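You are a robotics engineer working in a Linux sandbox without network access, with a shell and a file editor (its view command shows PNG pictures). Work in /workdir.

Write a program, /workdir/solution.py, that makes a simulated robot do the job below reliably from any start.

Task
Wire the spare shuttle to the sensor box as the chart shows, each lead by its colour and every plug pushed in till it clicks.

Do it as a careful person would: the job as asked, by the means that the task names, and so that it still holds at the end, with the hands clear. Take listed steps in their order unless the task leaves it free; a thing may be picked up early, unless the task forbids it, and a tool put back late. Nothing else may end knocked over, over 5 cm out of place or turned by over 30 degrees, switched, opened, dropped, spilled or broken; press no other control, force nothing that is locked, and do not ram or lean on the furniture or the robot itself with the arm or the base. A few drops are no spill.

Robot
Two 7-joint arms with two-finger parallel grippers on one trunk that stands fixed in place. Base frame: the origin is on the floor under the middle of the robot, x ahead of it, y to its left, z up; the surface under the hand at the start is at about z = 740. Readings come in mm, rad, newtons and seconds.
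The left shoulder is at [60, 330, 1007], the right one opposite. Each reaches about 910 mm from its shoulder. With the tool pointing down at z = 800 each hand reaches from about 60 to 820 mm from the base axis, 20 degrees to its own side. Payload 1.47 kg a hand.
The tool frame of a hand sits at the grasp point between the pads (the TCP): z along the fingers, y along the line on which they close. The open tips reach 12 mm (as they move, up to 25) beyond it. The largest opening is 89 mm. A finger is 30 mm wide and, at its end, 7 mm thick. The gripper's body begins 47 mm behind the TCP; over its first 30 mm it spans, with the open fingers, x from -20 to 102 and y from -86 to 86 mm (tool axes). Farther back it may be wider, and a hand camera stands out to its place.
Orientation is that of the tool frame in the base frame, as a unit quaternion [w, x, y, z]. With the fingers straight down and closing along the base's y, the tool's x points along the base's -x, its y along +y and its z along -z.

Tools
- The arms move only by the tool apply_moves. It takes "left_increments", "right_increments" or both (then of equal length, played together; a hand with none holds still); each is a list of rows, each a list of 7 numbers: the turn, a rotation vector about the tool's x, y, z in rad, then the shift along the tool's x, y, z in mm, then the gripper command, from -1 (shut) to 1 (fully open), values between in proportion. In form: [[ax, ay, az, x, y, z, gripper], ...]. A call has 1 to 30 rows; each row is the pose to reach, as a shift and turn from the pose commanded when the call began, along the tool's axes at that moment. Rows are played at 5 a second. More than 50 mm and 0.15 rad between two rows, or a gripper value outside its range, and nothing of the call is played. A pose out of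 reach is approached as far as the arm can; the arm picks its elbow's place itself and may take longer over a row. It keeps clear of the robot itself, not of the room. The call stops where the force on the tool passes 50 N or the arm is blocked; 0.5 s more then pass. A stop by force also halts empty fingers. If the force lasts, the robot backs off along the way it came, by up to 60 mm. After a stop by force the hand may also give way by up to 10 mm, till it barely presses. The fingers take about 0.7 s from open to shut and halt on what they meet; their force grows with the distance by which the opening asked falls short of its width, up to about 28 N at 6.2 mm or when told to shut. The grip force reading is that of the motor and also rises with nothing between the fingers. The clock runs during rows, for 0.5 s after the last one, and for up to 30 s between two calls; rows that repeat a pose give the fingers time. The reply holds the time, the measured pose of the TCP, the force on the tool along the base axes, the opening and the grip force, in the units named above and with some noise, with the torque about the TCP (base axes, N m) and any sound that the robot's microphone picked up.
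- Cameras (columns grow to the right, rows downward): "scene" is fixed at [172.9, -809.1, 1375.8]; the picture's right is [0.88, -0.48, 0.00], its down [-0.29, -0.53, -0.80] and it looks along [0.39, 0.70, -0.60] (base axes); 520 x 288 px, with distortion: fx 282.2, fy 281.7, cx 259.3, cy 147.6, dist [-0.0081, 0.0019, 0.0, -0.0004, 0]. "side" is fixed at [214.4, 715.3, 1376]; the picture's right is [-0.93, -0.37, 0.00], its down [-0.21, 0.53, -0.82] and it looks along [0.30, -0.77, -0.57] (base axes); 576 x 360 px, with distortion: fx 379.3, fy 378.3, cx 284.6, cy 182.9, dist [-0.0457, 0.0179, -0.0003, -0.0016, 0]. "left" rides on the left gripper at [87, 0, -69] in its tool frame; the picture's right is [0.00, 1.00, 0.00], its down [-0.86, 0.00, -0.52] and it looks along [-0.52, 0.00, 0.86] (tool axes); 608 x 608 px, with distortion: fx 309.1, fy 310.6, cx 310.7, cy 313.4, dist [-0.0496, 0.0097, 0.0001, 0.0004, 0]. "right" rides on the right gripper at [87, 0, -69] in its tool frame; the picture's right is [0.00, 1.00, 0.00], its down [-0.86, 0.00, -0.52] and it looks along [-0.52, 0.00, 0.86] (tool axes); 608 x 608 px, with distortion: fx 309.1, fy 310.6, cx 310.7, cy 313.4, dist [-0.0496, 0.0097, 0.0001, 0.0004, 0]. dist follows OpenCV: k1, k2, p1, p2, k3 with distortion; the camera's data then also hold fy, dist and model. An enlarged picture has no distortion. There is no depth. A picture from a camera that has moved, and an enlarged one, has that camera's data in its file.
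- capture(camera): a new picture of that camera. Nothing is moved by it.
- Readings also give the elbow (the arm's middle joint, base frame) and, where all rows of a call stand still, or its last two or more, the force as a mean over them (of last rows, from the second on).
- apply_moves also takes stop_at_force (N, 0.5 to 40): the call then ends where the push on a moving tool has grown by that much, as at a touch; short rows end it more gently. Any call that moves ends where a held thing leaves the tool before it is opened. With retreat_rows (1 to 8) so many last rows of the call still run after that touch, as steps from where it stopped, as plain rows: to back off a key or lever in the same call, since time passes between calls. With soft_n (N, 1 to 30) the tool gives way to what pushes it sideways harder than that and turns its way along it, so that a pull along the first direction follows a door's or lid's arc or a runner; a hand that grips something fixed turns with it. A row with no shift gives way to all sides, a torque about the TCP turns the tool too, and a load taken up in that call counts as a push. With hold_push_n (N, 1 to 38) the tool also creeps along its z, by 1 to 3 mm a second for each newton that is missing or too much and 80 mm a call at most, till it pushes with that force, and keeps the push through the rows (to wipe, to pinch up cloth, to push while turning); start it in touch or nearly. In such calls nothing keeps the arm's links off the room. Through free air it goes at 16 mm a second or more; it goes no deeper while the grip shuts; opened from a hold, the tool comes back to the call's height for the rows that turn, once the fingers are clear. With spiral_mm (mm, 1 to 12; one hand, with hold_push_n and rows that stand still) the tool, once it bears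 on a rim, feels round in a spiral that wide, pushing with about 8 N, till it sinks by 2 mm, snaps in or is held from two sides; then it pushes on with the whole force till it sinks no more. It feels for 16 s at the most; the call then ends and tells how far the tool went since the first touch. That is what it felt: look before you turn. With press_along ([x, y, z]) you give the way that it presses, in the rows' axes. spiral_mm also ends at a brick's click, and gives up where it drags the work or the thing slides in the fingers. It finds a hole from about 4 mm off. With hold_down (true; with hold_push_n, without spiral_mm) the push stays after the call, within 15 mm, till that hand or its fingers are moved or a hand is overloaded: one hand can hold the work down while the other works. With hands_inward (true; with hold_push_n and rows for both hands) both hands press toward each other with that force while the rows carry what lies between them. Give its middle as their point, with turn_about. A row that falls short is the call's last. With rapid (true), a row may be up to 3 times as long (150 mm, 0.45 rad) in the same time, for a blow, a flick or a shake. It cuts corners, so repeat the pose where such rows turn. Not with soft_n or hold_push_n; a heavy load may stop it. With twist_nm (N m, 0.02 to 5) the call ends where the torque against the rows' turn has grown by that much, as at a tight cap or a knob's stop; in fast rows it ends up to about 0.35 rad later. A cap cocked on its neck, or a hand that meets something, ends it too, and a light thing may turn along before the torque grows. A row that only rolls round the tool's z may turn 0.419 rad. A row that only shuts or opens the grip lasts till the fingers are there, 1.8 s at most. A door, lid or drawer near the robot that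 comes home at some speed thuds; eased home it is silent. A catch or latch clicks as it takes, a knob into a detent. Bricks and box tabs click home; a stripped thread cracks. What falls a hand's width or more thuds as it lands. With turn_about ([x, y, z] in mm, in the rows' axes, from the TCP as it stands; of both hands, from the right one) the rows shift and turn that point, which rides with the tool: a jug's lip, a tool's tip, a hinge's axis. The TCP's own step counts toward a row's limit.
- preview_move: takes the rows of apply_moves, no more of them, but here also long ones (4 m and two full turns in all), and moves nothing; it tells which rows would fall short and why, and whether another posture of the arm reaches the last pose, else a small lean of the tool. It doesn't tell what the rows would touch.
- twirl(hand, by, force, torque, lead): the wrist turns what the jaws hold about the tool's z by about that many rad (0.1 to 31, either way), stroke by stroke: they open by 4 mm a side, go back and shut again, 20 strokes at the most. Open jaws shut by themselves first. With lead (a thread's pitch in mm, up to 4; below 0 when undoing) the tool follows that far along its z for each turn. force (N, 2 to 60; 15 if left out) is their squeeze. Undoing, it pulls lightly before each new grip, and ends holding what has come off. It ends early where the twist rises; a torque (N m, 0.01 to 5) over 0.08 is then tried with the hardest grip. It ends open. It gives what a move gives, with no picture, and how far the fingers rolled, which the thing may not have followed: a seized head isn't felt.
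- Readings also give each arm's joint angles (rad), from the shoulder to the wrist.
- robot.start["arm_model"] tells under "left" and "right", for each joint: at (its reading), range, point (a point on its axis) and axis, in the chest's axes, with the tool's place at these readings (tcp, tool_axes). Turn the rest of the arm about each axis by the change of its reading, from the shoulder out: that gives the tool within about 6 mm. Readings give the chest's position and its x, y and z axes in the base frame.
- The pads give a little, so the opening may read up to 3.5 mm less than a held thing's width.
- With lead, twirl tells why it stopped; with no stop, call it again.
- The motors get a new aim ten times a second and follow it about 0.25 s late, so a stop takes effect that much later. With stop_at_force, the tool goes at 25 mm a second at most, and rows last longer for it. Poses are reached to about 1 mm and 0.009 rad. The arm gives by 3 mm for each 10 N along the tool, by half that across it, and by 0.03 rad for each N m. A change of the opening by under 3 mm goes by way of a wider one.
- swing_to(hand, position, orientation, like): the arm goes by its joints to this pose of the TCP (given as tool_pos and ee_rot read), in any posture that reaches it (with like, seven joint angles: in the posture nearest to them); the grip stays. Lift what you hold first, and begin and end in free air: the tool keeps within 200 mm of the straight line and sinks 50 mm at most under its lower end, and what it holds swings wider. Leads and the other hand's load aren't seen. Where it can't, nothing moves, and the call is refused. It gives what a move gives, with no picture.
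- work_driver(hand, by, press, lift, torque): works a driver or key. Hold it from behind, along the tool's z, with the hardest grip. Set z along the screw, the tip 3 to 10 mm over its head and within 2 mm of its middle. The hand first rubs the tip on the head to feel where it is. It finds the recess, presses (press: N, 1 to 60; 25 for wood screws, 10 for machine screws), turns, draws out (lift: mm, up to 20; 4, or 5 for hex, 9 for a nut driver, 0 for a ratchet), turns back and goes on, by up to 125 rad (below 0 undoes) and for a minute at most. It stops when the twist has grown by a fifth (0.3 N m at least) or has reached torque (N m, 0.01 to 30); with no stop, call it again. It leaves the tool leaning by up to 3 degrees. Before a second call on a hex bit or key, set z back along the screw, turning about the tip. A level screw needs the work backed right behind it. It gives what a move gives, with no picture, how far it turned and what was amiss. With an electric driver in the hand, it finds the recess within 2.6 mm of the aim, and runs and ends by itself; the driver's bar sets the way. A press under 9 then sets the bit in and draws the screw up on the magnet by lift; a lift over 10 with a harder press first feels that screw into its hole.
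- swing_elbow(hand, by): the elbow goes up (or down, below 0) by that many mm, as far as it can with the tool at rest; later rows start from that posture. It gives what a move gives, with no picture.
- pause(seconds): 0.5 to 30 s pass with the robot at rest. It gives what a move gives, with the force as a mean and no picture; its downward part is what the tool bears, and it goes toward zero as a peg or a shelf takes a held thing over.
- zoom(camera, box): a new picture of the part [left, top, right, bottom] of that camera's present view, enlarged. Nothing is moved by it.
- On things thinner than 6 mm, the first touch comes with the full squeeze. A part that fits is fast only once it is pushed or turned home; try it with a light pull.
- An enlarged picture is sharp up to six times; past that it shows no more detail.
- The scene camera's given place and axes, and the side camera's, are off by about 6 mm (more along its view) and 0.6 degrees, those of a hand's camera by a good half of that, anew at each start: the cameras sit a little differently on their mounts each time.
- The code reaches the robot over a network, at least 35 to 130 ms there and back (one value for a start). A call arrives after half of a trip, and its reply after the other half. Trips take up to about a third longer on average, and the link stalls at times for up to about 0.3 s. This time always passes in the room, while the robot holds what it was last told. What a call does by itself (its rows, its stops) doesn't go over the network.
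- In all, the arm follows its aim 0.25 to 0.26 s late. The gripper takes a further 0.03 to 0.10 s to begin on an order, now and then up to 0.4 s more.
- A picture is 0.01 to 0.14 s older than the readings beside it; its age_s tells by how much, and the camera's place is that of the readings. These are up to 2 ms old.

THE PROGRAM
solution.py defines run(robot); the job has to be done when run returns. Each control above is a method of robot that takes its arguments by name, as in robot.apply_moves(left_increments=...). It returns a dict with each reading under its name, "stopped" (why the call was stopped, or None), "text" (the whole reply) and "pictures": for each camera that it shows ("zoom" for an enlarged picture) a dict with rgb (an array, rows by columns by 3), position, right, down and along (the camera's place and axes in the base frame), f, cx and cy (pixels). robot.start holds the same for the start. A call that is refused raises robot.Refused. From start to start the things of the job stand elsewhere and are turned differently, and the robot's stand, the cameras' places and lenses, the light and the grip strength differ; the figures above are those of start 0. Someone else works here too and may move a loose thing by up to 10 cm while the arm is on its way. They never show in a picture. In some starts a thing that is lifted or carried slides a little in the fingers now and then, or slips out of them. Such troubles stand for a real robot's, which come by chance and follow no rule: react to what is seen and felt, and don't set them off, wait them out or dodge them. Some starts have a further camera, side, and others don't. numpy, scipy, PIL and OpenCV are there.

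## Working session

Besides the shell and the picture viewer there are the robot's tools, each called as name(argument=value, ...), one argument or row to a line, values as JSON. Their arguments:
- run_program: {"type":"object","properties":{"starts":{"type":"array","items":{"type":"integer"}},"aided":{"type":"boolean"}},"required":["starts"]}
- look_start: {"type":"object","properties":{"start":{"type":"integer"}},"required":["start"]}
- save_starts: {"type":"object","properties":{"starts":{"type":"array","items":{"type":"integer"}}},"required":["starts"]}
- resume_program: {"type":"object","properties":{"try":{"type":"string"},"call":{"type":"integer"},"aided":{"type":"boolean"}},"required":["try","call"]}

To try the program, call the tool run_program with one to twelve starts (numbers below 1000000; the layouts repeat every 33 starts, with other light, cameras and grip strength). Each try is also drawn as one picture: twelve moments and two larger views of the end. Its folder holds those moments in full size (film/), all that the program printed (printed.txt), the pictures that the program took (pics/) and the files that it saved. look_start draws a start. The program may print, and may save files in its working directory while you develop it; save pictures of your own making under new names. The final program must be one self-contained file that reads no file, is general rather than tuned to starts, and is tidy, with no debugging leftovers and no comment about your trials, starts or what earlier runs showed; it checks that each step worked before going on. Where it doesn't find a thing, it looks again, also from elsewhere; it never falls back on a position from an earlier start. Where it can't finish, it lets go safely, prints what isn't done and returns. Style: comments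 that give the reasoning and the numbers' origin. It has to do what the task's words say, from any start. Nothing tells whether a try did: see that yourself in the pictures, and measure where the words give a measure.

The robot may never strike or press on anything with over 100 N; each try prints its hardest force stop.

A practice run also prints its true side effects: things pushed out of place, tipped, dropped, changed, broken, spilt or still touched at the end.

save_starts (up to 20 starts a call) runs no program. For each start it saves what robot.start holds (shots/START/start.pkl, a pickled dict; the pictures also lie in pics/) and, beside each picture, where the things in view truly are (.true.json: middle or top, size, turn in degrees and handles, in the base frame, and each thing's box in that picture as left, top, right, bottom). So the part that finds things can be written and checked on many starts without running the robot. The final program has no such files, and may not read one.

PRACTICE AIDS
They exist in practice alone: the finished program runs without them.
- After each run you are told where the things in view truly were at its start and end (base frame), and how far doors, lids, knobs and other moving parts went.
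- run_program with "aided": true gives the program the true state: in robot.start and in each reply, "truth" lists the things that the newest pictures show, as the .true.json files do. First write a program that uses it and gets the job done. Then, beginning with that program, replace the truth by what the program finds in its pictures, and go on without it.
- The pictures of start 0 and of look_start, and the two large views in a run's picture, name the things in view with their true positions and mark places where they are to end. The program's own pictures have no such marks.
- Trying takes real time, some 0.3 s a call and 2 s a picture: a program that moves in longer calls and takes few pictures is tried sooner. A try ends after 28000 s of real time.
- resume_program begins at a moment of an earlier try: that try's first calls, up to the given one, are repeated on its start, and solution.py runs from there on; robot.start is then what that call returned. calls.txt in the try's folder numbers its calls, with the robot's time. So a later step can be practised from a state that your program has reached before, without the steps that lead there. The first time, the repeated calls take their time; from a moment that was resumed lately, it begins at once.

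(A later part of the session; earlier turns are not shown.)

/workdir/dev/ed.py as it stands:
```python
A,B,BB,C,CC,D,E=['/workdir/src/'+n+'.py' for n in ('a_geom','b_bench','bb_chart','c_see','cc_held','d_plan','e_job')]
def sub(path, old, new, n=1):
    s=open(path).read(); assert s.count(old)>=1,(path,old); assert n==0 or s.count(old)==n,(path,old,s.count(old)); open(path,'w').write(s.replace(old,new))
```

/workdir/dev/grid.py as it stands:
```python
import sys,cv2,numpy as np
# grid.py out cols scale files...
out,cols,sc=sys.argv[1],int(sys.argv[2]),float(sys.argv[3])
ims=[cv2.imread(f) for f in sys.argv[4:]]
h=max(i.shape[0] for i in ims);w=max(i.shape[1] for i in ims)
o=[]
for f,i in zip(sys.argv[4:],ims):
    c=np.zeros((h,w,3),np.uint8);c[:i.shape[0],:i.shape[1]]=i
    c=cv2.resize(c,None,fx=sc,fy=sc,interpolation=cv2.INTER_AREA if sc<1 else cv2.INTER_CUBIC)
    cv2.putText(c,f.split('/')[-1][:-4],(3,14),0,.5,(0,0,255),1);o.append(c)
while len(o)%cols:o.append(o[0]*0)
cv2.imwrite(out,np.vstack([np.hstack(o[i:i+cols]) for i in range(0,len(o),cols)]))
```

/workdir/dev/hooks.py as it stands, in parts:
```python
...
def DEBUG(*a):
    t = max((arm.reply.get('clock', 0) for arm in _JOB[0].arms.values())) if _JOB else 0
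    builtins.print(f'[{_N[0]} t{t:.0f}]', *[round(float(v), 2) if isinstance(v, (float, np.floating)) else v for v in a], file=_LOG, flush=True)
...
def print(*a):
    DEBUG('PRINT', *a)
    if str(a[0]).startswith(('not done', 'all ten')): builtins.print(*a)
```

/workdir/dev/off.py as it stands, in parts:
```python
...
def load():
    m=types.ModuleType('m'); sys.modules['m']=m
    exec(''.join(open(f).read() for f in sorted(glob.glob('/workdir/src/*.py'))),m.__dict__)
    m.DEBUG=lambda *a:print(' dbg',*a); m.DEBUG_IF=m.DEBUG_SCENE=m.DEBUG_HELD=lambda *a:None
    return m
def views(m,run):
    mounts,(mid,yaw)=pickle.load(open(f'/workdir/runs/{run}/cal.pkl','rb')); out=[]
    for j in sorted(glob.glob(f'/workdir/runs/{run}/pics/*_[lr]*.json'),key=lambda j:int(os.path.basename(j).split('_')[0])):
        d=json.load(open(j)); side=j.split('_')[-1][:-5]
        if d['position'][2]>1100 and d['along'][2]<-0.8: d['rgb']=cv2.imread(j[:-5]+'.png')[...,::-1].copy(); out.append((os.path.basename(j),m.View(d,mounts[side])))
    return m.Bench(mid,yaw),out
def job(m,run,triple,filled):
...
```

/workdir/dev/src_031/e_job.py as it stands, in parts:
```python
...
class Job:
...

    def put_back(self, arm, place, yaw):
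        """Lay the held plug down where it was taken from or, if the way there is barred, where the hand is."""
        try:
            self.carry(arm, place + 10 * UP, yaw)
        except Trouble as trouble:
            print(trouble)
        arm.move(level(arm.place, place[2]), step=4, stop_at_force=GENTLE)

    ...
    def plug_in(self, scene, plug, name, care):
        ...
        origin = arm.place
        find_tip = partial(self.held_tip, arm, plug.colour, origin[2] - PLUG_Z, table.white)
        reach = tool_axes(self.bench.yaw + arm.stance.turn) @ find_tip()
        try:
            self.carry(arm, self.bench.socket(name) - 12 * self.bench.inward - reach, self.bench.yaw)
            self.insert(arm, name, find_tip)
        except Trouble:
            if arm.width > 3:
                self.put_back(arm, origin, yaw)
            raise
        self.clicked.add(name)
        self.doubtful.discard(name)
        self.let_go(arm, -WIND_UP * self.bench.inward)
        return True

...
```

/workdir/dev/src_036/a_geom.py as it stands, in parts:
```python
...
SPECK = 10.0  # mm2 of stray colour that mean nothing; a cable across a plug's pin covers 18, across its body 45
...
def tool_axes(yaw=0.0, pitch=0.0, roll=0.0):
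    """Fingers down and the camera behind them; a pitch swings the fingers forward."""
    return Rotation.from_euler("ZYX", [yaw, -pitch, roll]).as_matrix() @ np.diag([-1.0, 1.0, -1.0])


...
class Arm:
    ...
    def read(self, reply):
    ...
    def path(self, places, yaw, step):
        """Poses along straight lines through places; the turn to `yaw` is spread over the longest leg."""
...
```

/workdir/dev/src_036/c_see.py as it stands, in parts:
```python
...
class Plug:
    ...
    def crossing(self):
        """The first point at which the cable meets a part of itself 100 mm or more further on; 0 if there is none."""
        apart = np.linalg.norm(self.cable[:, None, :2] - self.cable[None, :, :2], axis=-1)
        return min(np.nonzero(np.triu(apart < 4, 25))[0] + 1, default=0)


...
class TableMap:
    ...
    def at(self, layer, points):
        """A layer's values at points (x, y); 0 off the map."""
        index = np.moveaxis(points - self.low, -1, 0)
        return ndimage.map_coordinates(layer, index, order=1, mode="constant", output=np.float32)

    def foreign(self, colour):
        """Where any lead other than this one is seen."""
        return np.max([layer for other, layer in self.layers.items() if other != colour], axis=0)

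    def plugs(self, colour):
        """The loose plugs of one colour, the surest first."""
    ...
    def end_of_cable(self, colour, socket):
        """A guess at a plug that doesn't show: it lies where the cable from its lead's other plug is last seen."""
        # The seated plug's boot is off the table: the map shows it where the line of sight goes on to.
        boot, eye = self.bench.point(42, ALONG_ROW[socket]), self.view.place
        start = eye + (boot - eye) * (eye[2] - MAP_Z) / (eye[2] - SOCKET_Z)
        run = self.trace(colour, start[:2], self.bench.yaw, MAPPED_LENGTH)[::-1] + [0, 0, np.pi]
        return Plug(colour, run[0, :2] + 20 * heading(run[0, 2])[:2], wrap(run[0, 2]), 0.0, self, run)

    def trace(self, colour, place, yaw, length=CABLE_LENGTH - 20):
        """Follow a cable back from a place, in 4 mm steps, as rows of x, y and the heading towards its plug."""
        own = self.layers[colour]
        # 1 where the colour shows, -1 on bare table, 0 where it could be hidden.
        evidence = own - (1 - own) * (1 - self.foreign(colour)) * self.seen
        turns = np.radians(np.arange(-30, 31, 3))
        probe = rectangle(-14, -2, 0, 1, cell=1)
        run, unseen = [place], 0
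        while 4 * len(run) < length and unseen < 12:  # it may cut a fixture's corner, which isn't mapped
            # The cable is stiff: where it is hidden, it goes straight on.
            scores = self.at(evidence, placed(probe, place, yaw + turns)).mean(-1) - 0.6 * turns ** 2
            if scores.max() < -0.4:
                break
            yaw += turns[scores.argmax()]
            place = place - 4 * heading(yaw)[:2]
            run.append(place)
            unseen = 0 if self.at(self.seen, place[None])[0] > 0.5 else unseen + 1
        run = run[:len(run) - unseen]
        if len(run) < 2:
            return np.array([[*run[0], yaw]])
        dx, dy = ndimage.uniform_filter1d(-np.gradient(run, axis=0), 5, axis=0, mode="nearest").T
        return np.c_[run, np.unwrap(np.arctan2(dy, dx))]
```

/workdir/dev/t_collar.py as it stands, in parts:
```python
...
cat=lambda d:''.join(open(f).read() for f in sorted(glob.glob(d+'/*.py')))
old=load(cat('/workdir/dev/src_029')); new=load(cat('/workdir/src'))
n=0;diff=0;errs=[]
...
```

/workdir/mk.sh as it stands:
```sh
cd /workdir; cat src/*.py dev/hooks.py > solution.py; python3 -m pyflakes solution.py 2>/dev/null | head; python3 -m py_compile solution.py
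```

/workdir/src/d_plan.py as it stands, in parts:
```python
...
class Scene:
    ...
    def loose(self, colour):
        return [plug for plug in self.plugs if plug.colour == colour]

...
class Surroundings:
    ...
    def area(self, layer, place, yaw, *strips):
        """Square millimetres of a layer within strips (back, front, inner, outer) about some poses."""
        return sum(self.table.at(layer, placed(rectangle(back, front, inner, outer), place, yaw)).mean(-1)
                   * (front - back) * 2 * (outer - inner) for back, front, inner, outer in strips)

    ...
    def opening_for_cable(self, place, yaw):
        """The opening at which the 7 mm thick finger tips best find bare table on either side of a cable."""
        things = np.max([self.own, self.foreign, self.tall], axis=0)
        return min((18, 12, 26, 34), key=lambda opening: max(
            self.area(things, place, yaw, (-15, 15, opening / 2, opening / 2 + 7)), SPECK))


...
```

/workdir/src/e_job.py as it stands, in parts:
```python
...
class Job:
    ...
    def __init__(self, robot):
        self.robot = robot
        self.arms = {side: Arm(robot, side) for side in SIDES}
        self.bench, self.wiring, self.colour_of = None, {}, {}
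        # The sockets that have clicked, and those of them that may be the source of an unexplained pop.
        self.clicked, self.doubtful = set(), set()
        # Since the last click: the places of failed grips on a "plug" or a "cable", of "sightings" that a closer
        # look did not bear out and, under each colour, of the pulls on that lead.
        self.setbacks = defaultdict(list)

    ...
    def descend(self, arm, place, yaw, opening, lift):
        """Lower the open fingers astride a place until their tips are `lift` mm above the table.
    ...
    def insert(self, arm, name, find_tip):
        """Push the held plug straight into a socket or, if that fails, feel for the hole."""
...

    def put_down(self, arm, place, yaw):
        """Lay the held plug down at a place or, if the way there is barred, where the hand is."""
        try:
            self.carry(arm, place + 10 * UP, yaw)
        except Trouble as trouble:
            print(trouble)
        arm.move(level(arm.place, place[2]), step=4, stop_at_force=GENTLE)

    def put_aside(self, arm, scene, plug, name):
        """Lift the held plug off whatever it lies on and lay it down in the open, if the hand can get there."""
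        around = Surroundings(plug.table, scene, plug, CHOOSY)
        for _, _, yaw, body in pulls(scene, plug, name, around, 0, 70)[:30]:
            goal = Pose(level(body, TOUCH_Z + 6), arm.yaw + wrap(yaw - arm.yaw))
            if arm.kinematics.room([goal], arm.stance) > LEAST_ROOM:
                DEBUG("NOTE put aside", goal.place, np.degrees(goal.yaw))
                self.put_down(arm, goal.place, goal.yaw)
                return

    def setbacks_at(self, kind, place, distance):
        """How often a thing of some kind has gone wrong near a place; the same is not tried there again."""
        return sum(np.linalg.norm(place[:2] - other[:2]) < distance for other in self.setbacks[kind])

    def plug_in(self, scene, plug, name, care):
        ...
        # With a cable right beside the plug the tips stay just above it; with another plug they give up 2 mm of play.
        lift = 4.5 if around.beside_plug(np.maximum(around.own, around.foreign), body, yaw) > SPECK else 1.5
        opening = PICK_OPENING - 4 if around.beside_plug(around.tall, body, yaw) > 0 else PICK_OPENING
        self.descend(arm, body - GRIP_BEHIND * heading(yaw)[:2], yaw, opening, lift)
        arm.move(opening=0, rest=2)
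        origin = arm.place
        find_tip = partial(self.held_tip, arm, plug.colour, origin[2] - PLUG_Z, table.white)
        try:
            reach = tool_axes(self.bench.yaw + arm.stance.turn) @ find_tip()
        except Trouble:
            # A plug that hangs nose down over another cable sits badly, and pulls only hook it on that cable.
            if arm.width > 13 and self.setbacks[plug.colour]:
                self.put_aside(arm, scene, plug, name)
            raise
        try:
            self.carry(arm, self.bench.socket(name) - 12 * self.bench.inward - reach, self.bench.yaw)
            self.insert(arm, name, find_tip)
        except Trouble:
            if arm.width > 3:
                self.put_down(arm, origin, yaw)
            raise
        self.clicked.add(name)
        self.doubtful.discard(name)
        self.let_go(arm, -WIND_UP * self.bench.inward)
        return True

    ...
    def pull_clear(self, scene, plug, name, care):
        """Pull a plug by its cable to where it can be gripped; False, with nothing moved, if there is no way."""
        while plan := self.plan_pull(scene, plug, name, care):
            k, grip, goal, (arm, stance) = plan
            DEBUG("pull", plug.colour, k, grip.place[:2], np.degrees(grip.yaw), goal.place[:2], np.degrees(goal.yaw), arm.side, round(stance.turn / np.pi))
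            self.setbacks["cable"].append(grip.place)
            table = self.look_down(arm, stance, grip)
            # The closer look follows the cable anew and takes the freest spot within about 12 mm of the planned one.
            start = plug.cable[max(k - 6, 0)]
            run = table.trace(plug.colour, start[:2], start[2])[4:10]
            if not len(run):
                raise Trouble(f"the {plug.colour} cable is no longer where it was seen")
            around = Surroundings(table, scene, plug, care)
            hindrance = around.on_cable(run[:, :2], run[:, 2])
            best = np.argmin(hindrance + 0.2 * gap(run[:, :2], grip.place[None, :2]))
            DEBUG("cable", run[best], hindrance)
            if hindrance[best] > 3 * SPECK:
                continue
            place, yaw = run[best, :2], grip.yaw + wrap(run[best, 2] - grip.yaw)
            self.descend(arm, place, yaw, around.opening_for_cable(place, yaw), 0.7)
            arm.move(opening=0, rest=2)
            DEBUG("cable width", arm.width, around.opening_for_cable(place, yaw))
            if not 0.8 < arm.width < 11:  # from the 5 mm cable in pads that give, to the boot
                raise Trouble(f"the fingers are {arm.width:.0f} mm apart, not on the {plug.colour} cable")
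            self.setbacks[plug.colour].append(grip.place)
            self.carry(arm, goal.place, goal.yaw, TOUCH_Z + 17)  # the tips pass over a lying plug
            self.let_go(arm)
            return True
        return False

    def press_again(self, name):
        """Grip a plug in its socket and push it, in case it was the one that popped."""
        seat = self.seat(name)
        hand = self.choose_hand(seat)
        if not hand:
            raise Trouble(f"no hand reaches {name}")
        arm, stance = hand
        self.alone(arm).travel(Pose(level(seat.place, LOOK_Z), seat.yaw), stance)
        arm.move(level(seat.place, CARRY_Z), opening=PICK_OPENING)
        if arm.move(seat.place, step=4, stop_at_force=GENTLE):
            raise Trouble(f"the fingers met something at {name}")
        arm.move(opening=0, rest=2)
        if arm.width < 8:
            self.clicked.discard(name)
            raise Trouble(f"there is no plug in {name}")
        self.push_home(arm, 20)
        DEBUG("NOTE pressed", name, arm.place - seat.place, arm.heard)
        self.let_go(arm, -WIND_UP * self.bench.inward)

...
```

View /tmp/g.png

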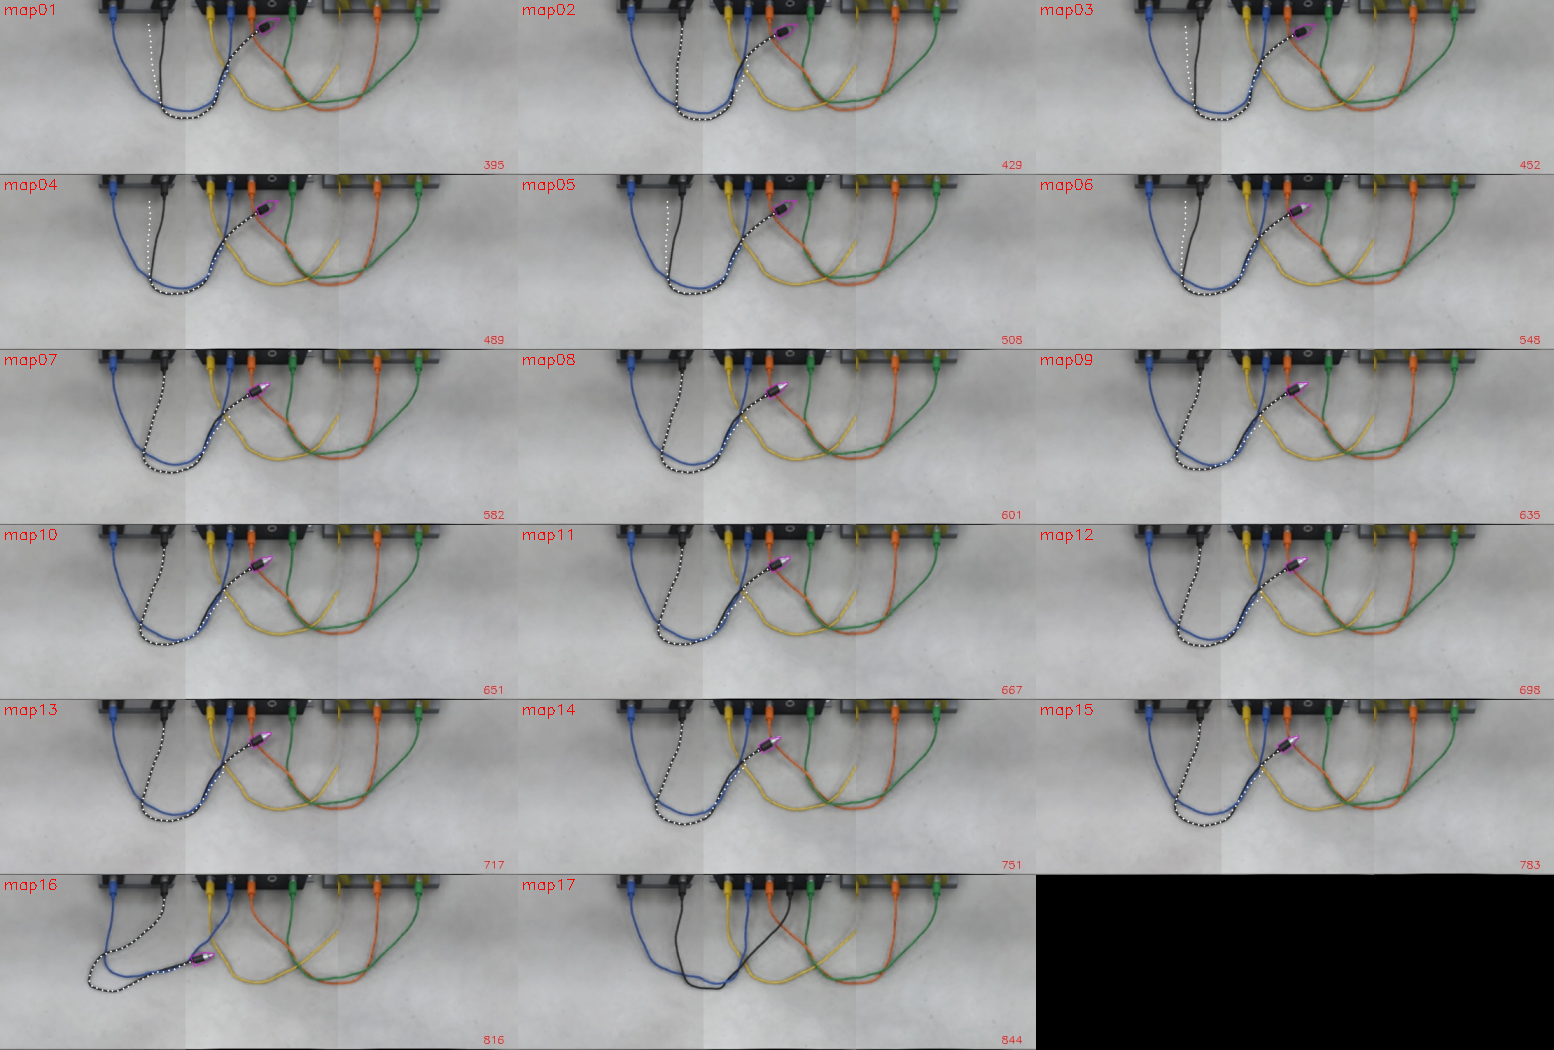

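```bash
cd /workdir && cat > /tmp/e5.py <<'EOF'
import sys,re; sys.path.insert(0,'/workdir/dev')
from ed import *
s=open(E).read()
a=s.index("    def put_aside("); b=s.index("    def setbacks_at(")
open(E,'w').write(s[:a]+s[b:])
sub(E, '''    def put_down(self, arm, place, yaw):
        """Lay the held plug down at a place or, if the way there is barred, where the hand is."""
''', '''    def put_back(self, arm, place, yaw):
        """Lay the held plug down where it was taken from or, if the way there is barred, where the hand is."""
''')
sub(E, '''        try:
            reach = tool_axes(self.bench.yaw + arm.stance.turn) @ find_tip()
        except Trouble:
            # A plug that hangs nose down over another cable sits badly, and pulls only hook it on that cable.
            if arm.width > 13 and self.setbacks[plug.colour]:
                self.put_aside(arm, scene, plug, name)
            raise
        try:
''', '''        reach = tool_axes(self.bench.yaw + arm.stance.turn) @ find_tip()
        try:
''')
sub(E, "self.put_down(arm, origin, yaw)", "self.put_back(arm, origin, yaw)")
sub(E, '''            self.descend(arm, place, yaw, around.opening_for_cable(place, yaw), 0.7)
''', '''            opening = around.opening_for_cable(place, yaw)
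            # A wired cable that gets between the fingers too is tugged, which can draw its plugs out a little.
            self.doubtful |= {socket for socket, colour in scene.filled.items() if colour != plug.colour
                              and around.area(table.layers[colour], place, yaw, (-15, 15, 0, opening / 2)) > SPECK}
            self.descend(arm, place, yaw, opening, 0.7)
''')
sub(E, 'DEBUG("cable width", arm.width, around.opening_for_cable(place, yaw))', 'DEBUG("cable width", arm.width, opening, self.doubtful)')
sub(E, "# The sockets that have clicked, and those of them that may be the source of an unexplained pop.", "# The sockets that have clicked, and those of them that were tugged or may be the source of a pop.")
sub(E, '"""Grip a plug in its socket and push it, in case it was the one that popped."""', '"""Grip a plug in its socket and push it, in case it has come loose."""')
EOF
python3 /tmp/e5.py && sh mk.sh && grep -n "SCENE" runs/032_start26/log.txt | sed "s/SCENE \[[^]]*\]/SCENE/" | cut -c1-100 | tail -32 | head -16; awk '$1>=520 && $1<=550' runs/032_start26/calls.txt | tr '\n' ';'; grep -n "^\[1[4-9][0-9] " runs/029_start82/log.txt | cut -c1-150;  awk '$1>=150 && $1<=176' runs/029_start82/calls.txt | tr '\n' ';'
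```

```text
49:[198 t320] SCENE [] 7
58:[228 t372] SCENE [] 6
68:[255 t425] SCENE [] 6
78:[281 t471] SCENE [] 6
87:[311 t520] SCENE [] 5
96:[340 t574] SCENE [] 4
105:[370 t632] SCENE [] 3
119:[405 t690] SCENE [] 3
133:[440 t750] SCENE [] 3
148:[480 t816] SCENE [] 2
167:[519 t881] SCENE [] 2
182:[556 t951] SCENE [] 1
195:[578 t981] SCENE [] 1
208:[600 t1013] SCENE [] 1
221:[622 t1043] SCENE [] 1
231:[641 t1071] SCENE [] 1
520 884.6 s swing_to;521 889.5 s swing_to;522 890.5 s swing_to;523 891.8 s apply_moves;524 891.9 s capture;525 892.8 s swing_to;526 894.0 s apply_moves;527 894.1 s capture;528 897.1 s swing_to;529 898.3 s apply_moves;530 898.4 s capture;531 900.1 s apply_moves;532 902.1 s apply_moves;533 903.3 s apply_moves;534 905.6 s apply_moves;535 906.6 s apply_moves;536 908.0 s apply_moves;537 908.1 s zoom;538 922.3 s apply_moves;539 922.5 s zoom;540 923.7 s apply_moves;541 924.7 s apply_moves;542 925.7 s apply_moves;543 926.7 s apply_moves;544 927.7 s apply_moves;545 931.5 s apply_moves;546 932.9 s apply_moves;547 939.1 s apply_moves;548 942.1 s swing_to;549 943.7 s apply_moves;550 943.8 s capture;31:[146 t227] SCENE ['1', '3', 'HOME SENSOR'] [] 7
32:[146 t227] harms {'ora>gre': 1.8, 'gre>ora': 0.9, 'blu>bla': 1.5}
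33:[146 t227] STEP black 4 [496.1  66.8] -16.0 0.91 ('right', 0, 0.7) 24 2
34:[150 t232] close [496.8  66.2] -17.06 1.0 0.0 0.0
35:[154 t240] descend 0.2 [ 1.4 -0.8] True
36:[157 t242] held 14.8 -1.0 1.32 [] -1
37:[158 t255] carry [-0.8  0.5  0.6] 14.8 False 
38:[159 t255] held 14.8 -1.5 1.16 [] -1
39:[165 t265] push False [11.7 -0.6 -0.9] snap
40:[176 t282] SCENE ['1', '3', '4', 'HOME SENSOR'] [] 6
41:[176 t282] harms {'ora>gre': 1.8, 'gre>ora': 0.9, 'gre>bla': 1.1, 'bla>ora': 0.9}
42:[176 t282] STEP black VALVE BACK [ 550.8 -176.8] -85.3 0.95 None 24 2
43:[176 t282] plans 4 1.69
44:[176 t282] pull black 4 [ 547.6 -140.9] -83.8 [601.8 -67.1] -114.97 right 0
45:[180 t289] cable [ 548.6 -140.9   -1.5] [0. 0. 0. 0. 0. 0.]
46:[184 t296] descend 0.1 [ 0.5 -0.1] True
47:[186 t299] cable width 6.4
48:[187 t304] carry [ 0.6 -0.6  0. ] 6.4 False 
49:[199 t325] SCENE ['1', '3', '4', 'HOME SENSOR'] [] 6
50:[199 t325] harms {'ora>gre': 2.0, 'gre>ora': 0.9, 'gre>bla': 1.1}
51:[199 t325] STEP black VALVE BACK [591.8 -94.3] -120.25 0.89 ('left', 1, 0.7) 24 2
150 232.6 s capture;151 234.2 s apply_moves;152 236.1 s apply_moves;153 237.5 s apply_moves;154 239.9 s apply_moves;155 240.9 s apply_moves;156 242.4 s apply_moves;157 242.5 s zoom;158 255.2 s apply_moves;159 255.3 s zoom;160 256.5 s apply_moves;161 257.8 s apply_moves;162 258.8 s apply_moves;163 259.7 s apply_moves;164 260.7 s apply_moves;165 264.6 s apply_moves;166 265.9 s apply_moves;167 272.1 s apply_moves;168 274.3 s swing_to;169 276.0 s apply_moves;170 276.1 s capture;171 278.1 s swing_to;172 279.2 s apply_moves;173 279.3 s capture;174 281.2 s swing_to;175 282.4 s apply_moves;176 282.4 s capture;
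```

```bash
cd /workdir && sh mk.sh && python3 dev/res.py 032_start26 547
```

```text
(no output)
```

resume_program(
  try="032_start26",
  call=547,
)

```text
start 26: the program ran to its end; ended at 1054 s after 67 calls; force stops 0; side effects: none; picture: runs/038_start26/film.png
truly, at the start (base frame, mm): yellow lead middle [411.0, 178.0, 743.0]; yellow plug middle [553.0, 223.0, 747.0], turned -105.0 degrees; yellow plug middle [540.0, 93.0, 747.0], turned -96.0 degrees; blue lead middle [288.0, 350.0, 743.0]; blue plug middle [399.0, 424.0, 747.0], turned -91.0 degrees; blue plug middle [448.0, 300.0, 747.0], turned -88.0 degrees; orange lead middle [397.0, -11.0, 743.0]; orange plug middle [549.0, -7.0, 747.0], turned -113.0 degrees; orange plug middle [498.0, -124.0, 747.0], turned -113.0 degrees; black lead middle [360.0, 335.0, 743.0]; black plug middle [513.0, 328.0, 747.0], turned -113.0 degrees; black plug middle [451.0, 210.0, 748.0], turned -123.0 degrees; green lead middle [418.0, -375.0, 743.0]; green plug middle [516.0, -259.0, 747.0], turned -65.0 degrees; green plug middle [570.0, -375.0, 747.0], turned -65.0 degrees
truly, at the end (base frame, mm): yellow lead middle [446.0, 14.0, 758.0]; yellow plug middle [569.0, 150.0, 780.0], turned -90.0 degrees; yellow plug middle [569.0, -125.0, 780.0], turned -90.0 degrees; blue lead middle [444.0, 237.0, 759.0]; blue plug middle [569.0, 370.0, 780.0], turned -90.0 degrees; blue plug middle [569.0, 110.0, 780.0], turned -90.0 degrees; orange lead middle [446.0, -69.0, 756.0]; orange plug middle [569.0, 70.0, 780.0], turned -90.0 degrees; orange plug middle [569.0, -205.0, 780.0], turned -90.0 degrees; black lead middle [441.0, 150.0, 758.0]; black plug middle [569.0, 270.0,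 780.0], turned -90.0 degrees; black plug middle [569.0, 30.0, 780.0], turned -90.0 degrees; green lead middle [446.0, -146.0, 759.0]; green plug middle [569.0, -10.0, 780.0], turned -90.0 degrees; green plug middle [569.0, -285.0, 780.0], turned -90.0 degrees; wiring chart middle [763.0, 179.0, 899.0], turned -90.0 degrees
10 in
```

```bash
cd /workdir && sh mk.sh && python3 dev/res.py 029_start82 167
```

```text
(no output)
```

resume_program(
  try="029_start82",
  call=167,
)

```text
start 82: the program ran to its end; ended at 716 s after 239 calls; force stops 0; side effects: none; picture: runs/039_start82/film.png
truly, at the start (base frame, mm): yellow lead middle [495.0, -9.0, 743.0]; yellow plug middle [641.0, 45.0, 747.0], turned -98.0 degrees; yellow plug middle [623.0, -82.0, 747.0], turned -98.0 degrees; blue lead middle [499.0, 390.0, 743.0]; blue plug middle [646.0, 431.0, 747.0], turned -99.0 degrees; blue plug middle [625.0, 305.0, 747.0], turned -99.0 degrees; orange lead middle [439.0, -293.0, 744.0]; orange plug middle [521.0, -165.0, 747.0], turned -56.0 degrees; orange plug middle [591.0, -273.0, 747.0], turned -59.0 degrees; black lead middle [387.0, 166.0, 742.0]; black plug middle [538.0, 186.0, 747.0], turned -107.0 degrees; black plug middle [501.0, 64.0, 747.0], turned -107.0 degrees; green lead middle [489.0, -389.0, 744.0]; green plug middle [632.0, -341.0, 747.0], turned -92.0 degrees; green plug middle [621.0, -468.0, 747.0], turned -96.0 degrees
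truly, at the end (base frame, mm): yellow lead middle [562.0, -100.0, 757.0]; yellow plug middle [669.0, 50.0, 780.0], turned -90.0 degrees; yellow plug middle [669.0, -225.0, 780.0], turned -89.0 degrees; blue lead middle [544.0, 142.0, 760.0]; blue plug middle [669.0, 270.0, 780.0], turned -90.0 degrees; blue plug middle [669.0, 10.0, 780.0], turned -90.0 degrees; orange lead middle [566.0, -137.0, 759.0]; orange plug middle [669.0, -29.0, 780.0], turned -92.0 degrees; orange plug middle [669.0, -304.0, 780.0], turned -92.0 degrees; black lead middle [614.0, 40.0, 769.0]; black plug middle [669.0, 170.0, 780.0], turned -90.0 degrees; black plug middle [668.0, -69.0, 780.0], turned -93.0 degrees; green lead middle [563.0, -256.0, 761.0]; green plug middle [669.0, -111.0, 780.0], turned -88.0 degrees; green plug middle [669.0, -385.0, 779.0], turned -90.0 degrees; wiring chart middle [905.0, -120.0, 899.0], turned -89.0 degrees
10 in
```

```bash
cd /workdir; grep -v "harms\|plans\|TROUBLE\|close\|held\|descend\|push" runs/039_start82/log.txt | sed "s/SCENE \[[^]]*\]/SCENE/" | cut -c1-140 | head -60; python3 dev/grid.py /tmp/g.png 3 0.7 runs/039_start82/map*.jpg
```

```text
[176 t282] SCENE [] 6
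[176 t282] STEP black VALVE BACK [ 551.  -176.7] -84.73 0.95 None 24 2
[176 t282] pull black 4 [ 547.6 -140.8] -84.13 [601.6 -66.8] -114.73 right 0
[180 t290] cable [ 548.5 -140.8   -1.5] [0. 0. 0. 0. 0. 0.]
[186 t299] cable width 6.3 18 set()
[187 t305] carry [ 0.2 -0.6 -0.1] 6.3 False 
[199 t325] SCENE [] 6
[199 t325] STEP green 5 [ 635.8 -337.5] -34.38 1.0 ('right', 0, 0.7) 24 2
[211 t355] carry [0.9 0.9 0.1] 14.9 False 
[228 t380] SCENE [] 5
[228 t380] STEP orange PART SENSOR [ 656.9 -161. ] -8.92 0.99 ('right', 0, 0.7) 24 2
[240 t406] carry [-0.7  1.4  0.2] 14.8 False 
[257 t432] SCENE [] 4
[257 t432] STEP green END SENSOR [ 591.8 -445.9] -56.22 1.0 ('right', 0, 0.7) 24 2
[269 t455] carry [-0.5  0.2  0.1] 14.8 False 
[287 t480] SCENE [] 3
[287 t480] STEP blue 2 [621.6 305.9] -9.08 1.0 ('left', 0, 0.7) 24 2
[300 t515] carry [ 0.4  0.7 -1.3] 14.5 False 
[317 t542] SCENE [] 2
[317 t542] STEP blue VALVE OUT [653.2 388.9] 57.82 1.0 ('left', 0, 0.7) 24 2
[329 t568] carry [ 0.1  1.  -0.2] 14.8 False 
[346 t594] SCENE [] 1
[346 t594] STEP black VALVE BACK [598.9 -99.8] -122.4 0.94 None 16 15
[346 t594] pull black 53 [637.7  99.7] -18.78 [603.7 172.1] -91.02 left 2
[351 t609] cable [638.7 101.   -0.3] [100.   0.   0.   0.   0.   0.]
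[357 t619] cable width 4.1 18 set()
[358 t622] carry [ 12.3 -27.4  11.6] 4.1 True 
[373 t649] SCENE [] 1
[373 t649] STEP black VALVE BACK [ 588.4 -102.6] -97.21 0.99 ('left', 1, 0.7) 16 15
[386 t683] carry [-0.8 -0.1 -0.1] 14.5 False 
[406 t716] SCENE [] 0
```

View /tmp/g.png

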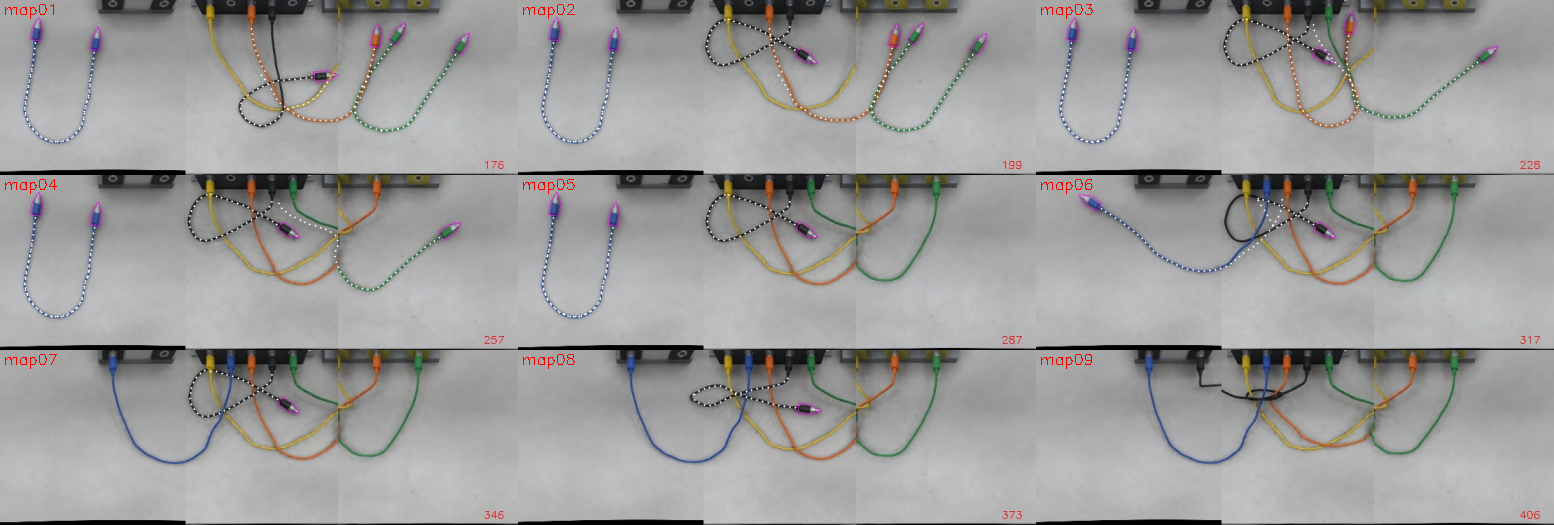

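```bash
cd /workdir/dev && cat > t3.py <<'EOF'
from off import *
m=load(); 
bench,vs=views(m,'039_start82'); print([n for n,_ in vs][:9])
bench,vs=views(m,'029_start82'); names=[n for n,_ in vs]; print(names)
for i in range(0,len(vs)-2):
    if not names[i].split('_')[0].isdigit(): continue
    if 160<int(names[i].split('_')[0])<200:
        try: J,scene,maps=job(m,'029_start82',i,{'1','3','4','HOME SENSOR'})
        except Exception as e: print(e); continue
        for p in scene.loose('black'): print(p.place,len(p.cable),p.cable[-1],p.crossing())
        for t in maps:
            g=t.end_of_cable('black','4'); print('   ',len(g.cable),g.cable[0],g.cable[-1])
EOF
python3 t3.py 2>&1 | cut -c1-400
```

```text
['202_right.json', '205_left.json', '208_right.json', '227_right.json', '231_left.json', '234_right.json', '259_right.json', '263_left.json', '266_right.json']
['000_left.json', '000_right.json', '061_right.json', '065_left.json', '068_right.json', '097_right.json', '101_left.json', '104_right.json', '133_left.json', '136_right.json', '139_right.json', '167_right.json', '170_left.json', '173_right.json', '201_right.json', '204_left.json', '207_right.json', '226_right.json', '230_left.json', '233_right.json', '262_left.json', '265_right.json', '268_right.
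['167_right.json', '170_left.json', '173_right.json']
[533.3 187.8] 42 [357.  239.5  -0.2] 0
    1 [661.5 -38.8   3.1] [661.5 -38.8   3.1]
    1 [ 661.1 -104.1    3.1] [ 661.1 -104.1    3.1]
    1 [661.4 -71.    3.1] [661.4 -71.    3.1]
['170_left.json', '173_right.json', '201_right.json']
[533.3 187.8] 42 [357.  239.5  -0.2] 0
    1 [ 661.1 -104.1    3.1] [ 661.1 -104.1    3.1]
    1 [661.4 -71.    3.1] [661.4 -71.    3.1]
    1 [661.4 -38.9   3.1] [661.4 -38.9   3.1]
['173_right.json', '201_right.json', '204_left.json']
[ 551.5 -169.7] 23 [535.6 -63.1  -1.3] 0
    1 [661.4 -71.    3.1] [661.4 -71.    3.1]
    1 [661.4 -38.9   3.1] [661.4 -38.9   3.1]
    1 [ 661.1 -104.1    3.1] [ 661.1 -104.1    3.1]
```

```bash
cd /workdir/dev && cat > t3.py <<'EOF'
from off import *
m=load(); 
J,scene,maps=job(m,'039_start82',0,{'1','3','4','HOME SENSOR'})
for p in scene.loose('black'): print(p.place,len(p.cable),p.cable[-1],p.crossing(), maps.index(p.table))
for t in maps:
    g=t.end_of_cable('black','4'); print('   ',len(g.cable),g.cable[0],g.cable[-1], [(q.place,len(q.cable),q.cable[-1]) for q in t.plugs('black')])
im=[]
for t in maps:
    im.append(cv2.cvtColor((255*np.clip(t.layers['black']*0.7+0.3*t.foreign('black'),0,1)).astype(np.uint8),cv2.COLOR_GRAY2BGR))
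    for q in t.plugs('black'):
        for c in q.cable[::2]: cv2.circle(im[-1],(int(c[1]-t.low[1]),int(c[0]-t.low[0])),1,(0,0,255),-1)
    for c in t.end_of_cable('black','4').cable[::2]: cv2.circle(im[-1],(int(c[1]-t.low[1]),int(c[0]-t.low[0])),1,(0,255,0),-1)
cv2.imwrite('/tmp/g.png',np.hstack([i[::-1,::-1] for i in im]))
EOF
python3 t3.py 2>&1 | cut -c1-400
```

```text
['202_right.json', '205_left.json', '208_right.json']
[ 551.  -176.7] 108 [ 545.9 -194.     2.6] 0 2
    1 [661.4 -38.8   3.1] [661.4 -38.8   3.1] [(array([ 551. , -170.2]), 23, array([535.4, -63.7,  -1.3]))]
    1 [ 661.1 -104.2    3.1] [ 661.1 -104.2    3.1] []
    42 [499.5 -93.4   3.1] [661.5 -71.    3.2] [(array([ 551. , -176.7]), 108, array([ 545.9, -194. ,    2.6]))]
```

View /tmp/g.png

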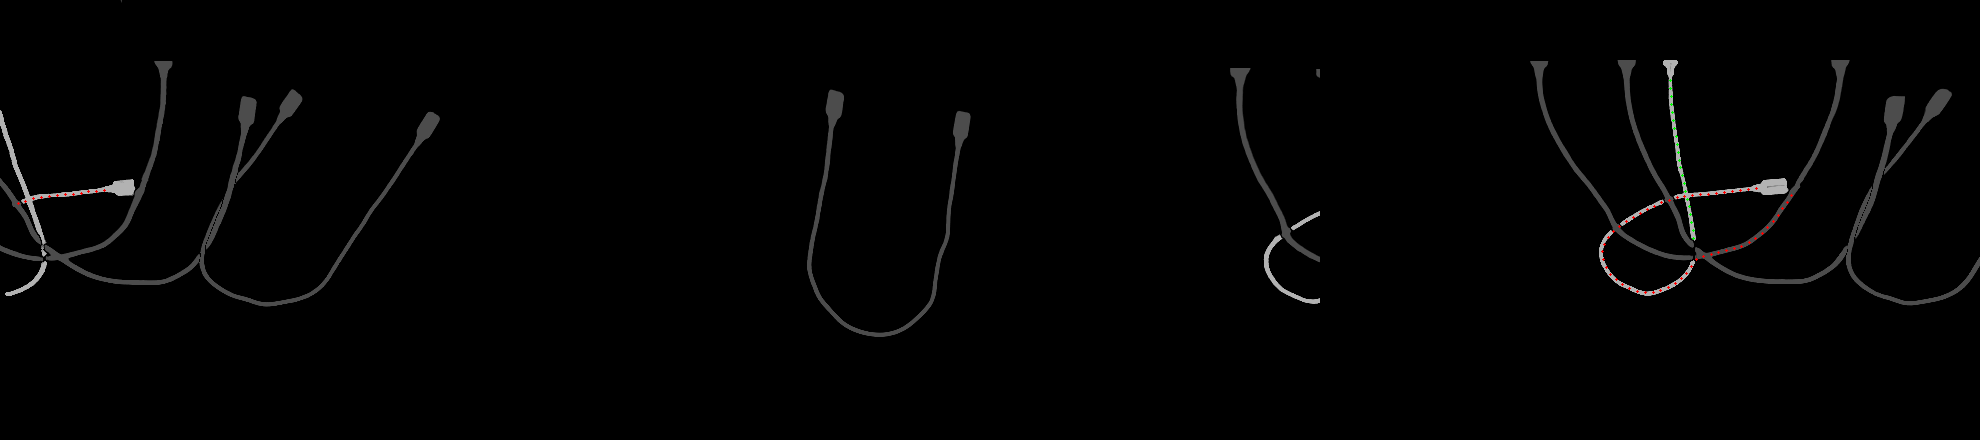

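```bash
cd /workdir && cat > /tmp/e6.py <<'EOF'
import sys,re; sys.path.insert(0,'/workdir/dev')
from ed import *
sub(C, '''        run = run[:len(run) - unseen]
''', '''        # What follows the last sight of the colour is only a guess, and may be the run of another cable.
        run = run[:1 + max(np.flatnonzero(self.at(own, np.array(run)) > 0.3), default=0)]
''')
EOF
python3 /tmp/e6.py && cd dev && python3 t3.py 2>&1 | cut -c1-300 && cd .. && sh mk.sh && python3 dev/res.py 029_start82 167
```

```text
['202_right.json', '205_left.json', '208_right.json']
[ 551.  -176.7] 123 [661.5 -71.    3.2] 18 2
    1 [661.4 -38.8   3.1] [661.4 -38.8   3.1] [(array([ 551. , -170.2]), 22, array([536.6, -67.5,  -1.3]))]
    1 [ 661.1 -104.2    3.1] [ 661.1 -104.2    3.1] []
    42 [499.5 -93.4   3.1] [661.5 -71.    3.2] [(array([ 551. , -176.7]), 76, array([475. , -93.9,   2.6]))]
```

resume_program(
  try="029_start82",
  call=167,
)

```text
start 82: the program ran to its end; ended at 992 s after 403 calls; force stops 0; side effects: none; picture: runs/040_start82/film.png
truly, at the start (base frame, mm): yellow lead middle [495.0, -9.0, 743.0]; yellow plug middle [641.0, 45.0, 747.0], turned -98.0 degrees; yellow plug middle [623.0, -82.0, 747.0], turned -98.0 degrees; blue lead middle [499.0, 390.0, 743.0]; blue plug middle [646.0, 431.0, 747.0], turned -99.0 degrees; blue plug middle [625.0, 305.0, 747.0], turned -99.0 degrees; orange lead middle [439.0, -293.0, 744.0]; orange plug middle [521.0, -165.0, 747.0], turned -56.0 degrees; orange plug middle [591.0, -273.0, 747.0], turned -59.0 degrees; black lead middle [387.0, 166.0, 742.0]; black plug middle [538.0, 186.0, 747.0], turned -107.0 degrees; black plug middle [501.0, 64.0, 747.0], turned -107.0 degrees; green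 lead middle [489.0, -389.0, 744.0]; green plug middle [632.0, -341.0, 747.0], turned -92.0 degrees; green plug middle [621.0, -468.0, 747.0], turned -96.0 degrees
truly, at the end (base frame, mm): yellow lead middle [581.0, -115.0, 764.0]; yellow plug middle [669.0, 50.0, 780.0], turned -90.0 degrees; yellow plug middle [669.0, -225.0, 780.0], turned -90.0 degrees; blue lead middle [544.0, 138.0, 758.0]; blue plug middle [669.0, 270.0, 780.0], turned -90.0 degrees; blue plug middle [669.0, 10.0, 780.0], turned -90.0 degrees; orange lead middle [557.0, -148.0, 757.0]; orange plug middle [669.0, -30.0, 780.0], turned -90.0 degrees; orange plug middle [669.0, -303.0, 779.0], turned -94.0 degrees; black lead middle [550.0, 78.0, 758.0]; black plug middle [669.0, 170.0, 780.0], turned -90.0 degrees; black plug middle [668.0, -69.0, 779.0], turned -92.0 degrees; green lead middle [565.0, -260.0, 767.0]; green plug middle [669.0, -111.0, 780.0], turned -88.0 degrees; green plug middle [669.0, -384.0, 780.0], turned -92.0 degrees; wiring chart middle [905.0, -120.0, 899.0], turned -89.0 degrees
10 in
```

```bash
cd /workdir; grep -v "harms\|plans\|TROUBLE\|close\|held \|descend\|push\|SCENE" runs/040_start82/log.txt | cut -c1-140 | head -70; python3 dev/grid.py /tmp/g.png 3 0.7 runs/040_start82/map*.jpg
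```

```text
[176 t282] pull black 30 [524.5 -40.4] -60.5 [579.1   1.5] -98.96 right 0
[180 t290] cable [526.  -39.8  -1.1] [23.8  0.   0.   0.2 43.6 98.1]
[186 t299] cable width 3.7 18 set()
[187 t304] carry [-0.8 -0.8  0.1] 3.7 False 
[199 t324] STEP green 5 [ 635.4 -337. ] -35.33 1.0 ('right', 0, 0.7) 24 2
[211 t354] carry [1.1 1.1 0.7] 15.1 False 
[228 t380] STEP green END SENSOR [ 585.  -442.6] -56.56 1.0 ('right', 0, 0.7) 24 2
[240 t405] carry [-1.3  0.6  0.3] 14.7 False 
[257 t430] STEP orange PART SENSOR [ 641.3 -214.8] -40.91 0.99 ('right', 0, 0.7) 24 2
[261 t435] STEP orange PART SENSOR [ 641.3 -214.8] -40.91 0.99 ('right', 0, 0.7) 16 4
[264 t438] STEP blue 2 [621.7 306. ] -9.1 1.0 ('left', 0, 0.7) 24 2
[277 t475] carry [-0.8  0.6 -0.2] 14.5 False 
[294 t500] STEP orange PART SENSOR [ 641.1 -215.2] -40.74 0.99 ('right', 0, 0.7) 24 2
[298 t506] STEP orange PART SENSOR [ 641.1 -215.2] -40.74 0.99 ('right', 0, 0.7) 16 4
[301 t509] STEP blue VALVE OUT [658.  386.7] 57.0 1.0 ('left', 0, 0.7) 24 2
[313 t535] carry [-0.2  0.5  1.1] 14.9 False 
[331 t561] STEP orange PART SENSOR [ 641.1 -215.3] -41.05 0.99 ('right', 0, 0.7) 24 2
[335 t567] STEP orange PART SENSOR [ 641.1 -215.3] -41.05 0.99 ('right', 0, 0.7) 16 4
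[338 t570] STEP orange PART SENSOR [ 641.1 -215.3] -41.05 0.99 ('right', 0, 0.7) 16 15
[341 t574] pull orange 45 [ 464.5 -168.8] -44.05 [443.9 -78.5] -34.75 right 0
[344 t579] cable [ 464.3 -169.1   -0.8] [0.2 0.  0.  0.  0.  0. ]
[350 t588] cable width 3.9 18 set()
[351 t594] carry [ 0.3 -0.2 -0.2] 3.9 False 
[363 t613] STEP orange PART SENSOR [ 628.  -152.8] -26.2 1.0 ('right', 0, 0.7) 24 2
[375 t639] carry [-0.3 -0.3  1.3] 15.0 False 
[410 t687] pull black 9 [595.7 -73.2] 154.91 [ 600.8 -163.7] 116.54 right -1
[414 t694] cable [598.2 -63.5  -3.4] [  7.    0.    0.   21.2  63.4 115. ]
[420 t704] cable width 3.1 18 set()
[421 t706] carry [ 0.3 84.3 11.4] 3.1 True 
[434 t727] STEP black VALVE BACK [ 557.4 -102.9] -111.5 0.63 ('left', 1, 0.7) 16 15
[438 t736] pull black 41 [561.4  70.9] -37.71 [608.3 151.1] -101.33 left 2
[443 t746] cable [562.4  71.4  -0.7] [0.  0.  0.6 1.3 1.1 1.2]
[449 t756] cable width 4.1 18 set()
[450 t761] carry [-0.6 -0.6 -0.1] 4.1 False 
[464 t787] STEP black VALVE BACK [590.9 -65.6] -90.0 0.83 ('left', 1, 0.7) 16 15
[472 t803] PRINT the fingers met something 7 mm above the table; looking again
[484 t824] pull black 30 [584.   70.2] -83.17 [535.8 175.4] -77.4 left 2
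[489 t838] cable [584.8  70.3  -1.5] [0. 0. 0. 0. 0. 0.]
[495 t848] cable width 3.4 18 set()
[496 t854] carry [ 0.2 -0.2 -0.3] 3.4 False 
[510 t879] STEP black VALVE BACK [640.  30.] -38.56 0.79 ('left', 0, 0.7) 16 4
[514 t887] pull black 16 [578.   86.3] -51.46 [521.3 183.4] -52.26 left 2
[519 t899] cable [579.   87.1  -0.9] [0. 0. 0. 0. 0. 0.]
[525 t908] cable width 4.1 18 set()
[526 t914] carry [-0.6 -0.   1.2] 4.1 False 
[540 t940] STEP black VALVE BACK [637.3  95.8] -30.91 0.96 ('left', 0, 0.7) 16 4
[552 t966] carry [0.3 0.  1.3] 14.8 False 
```

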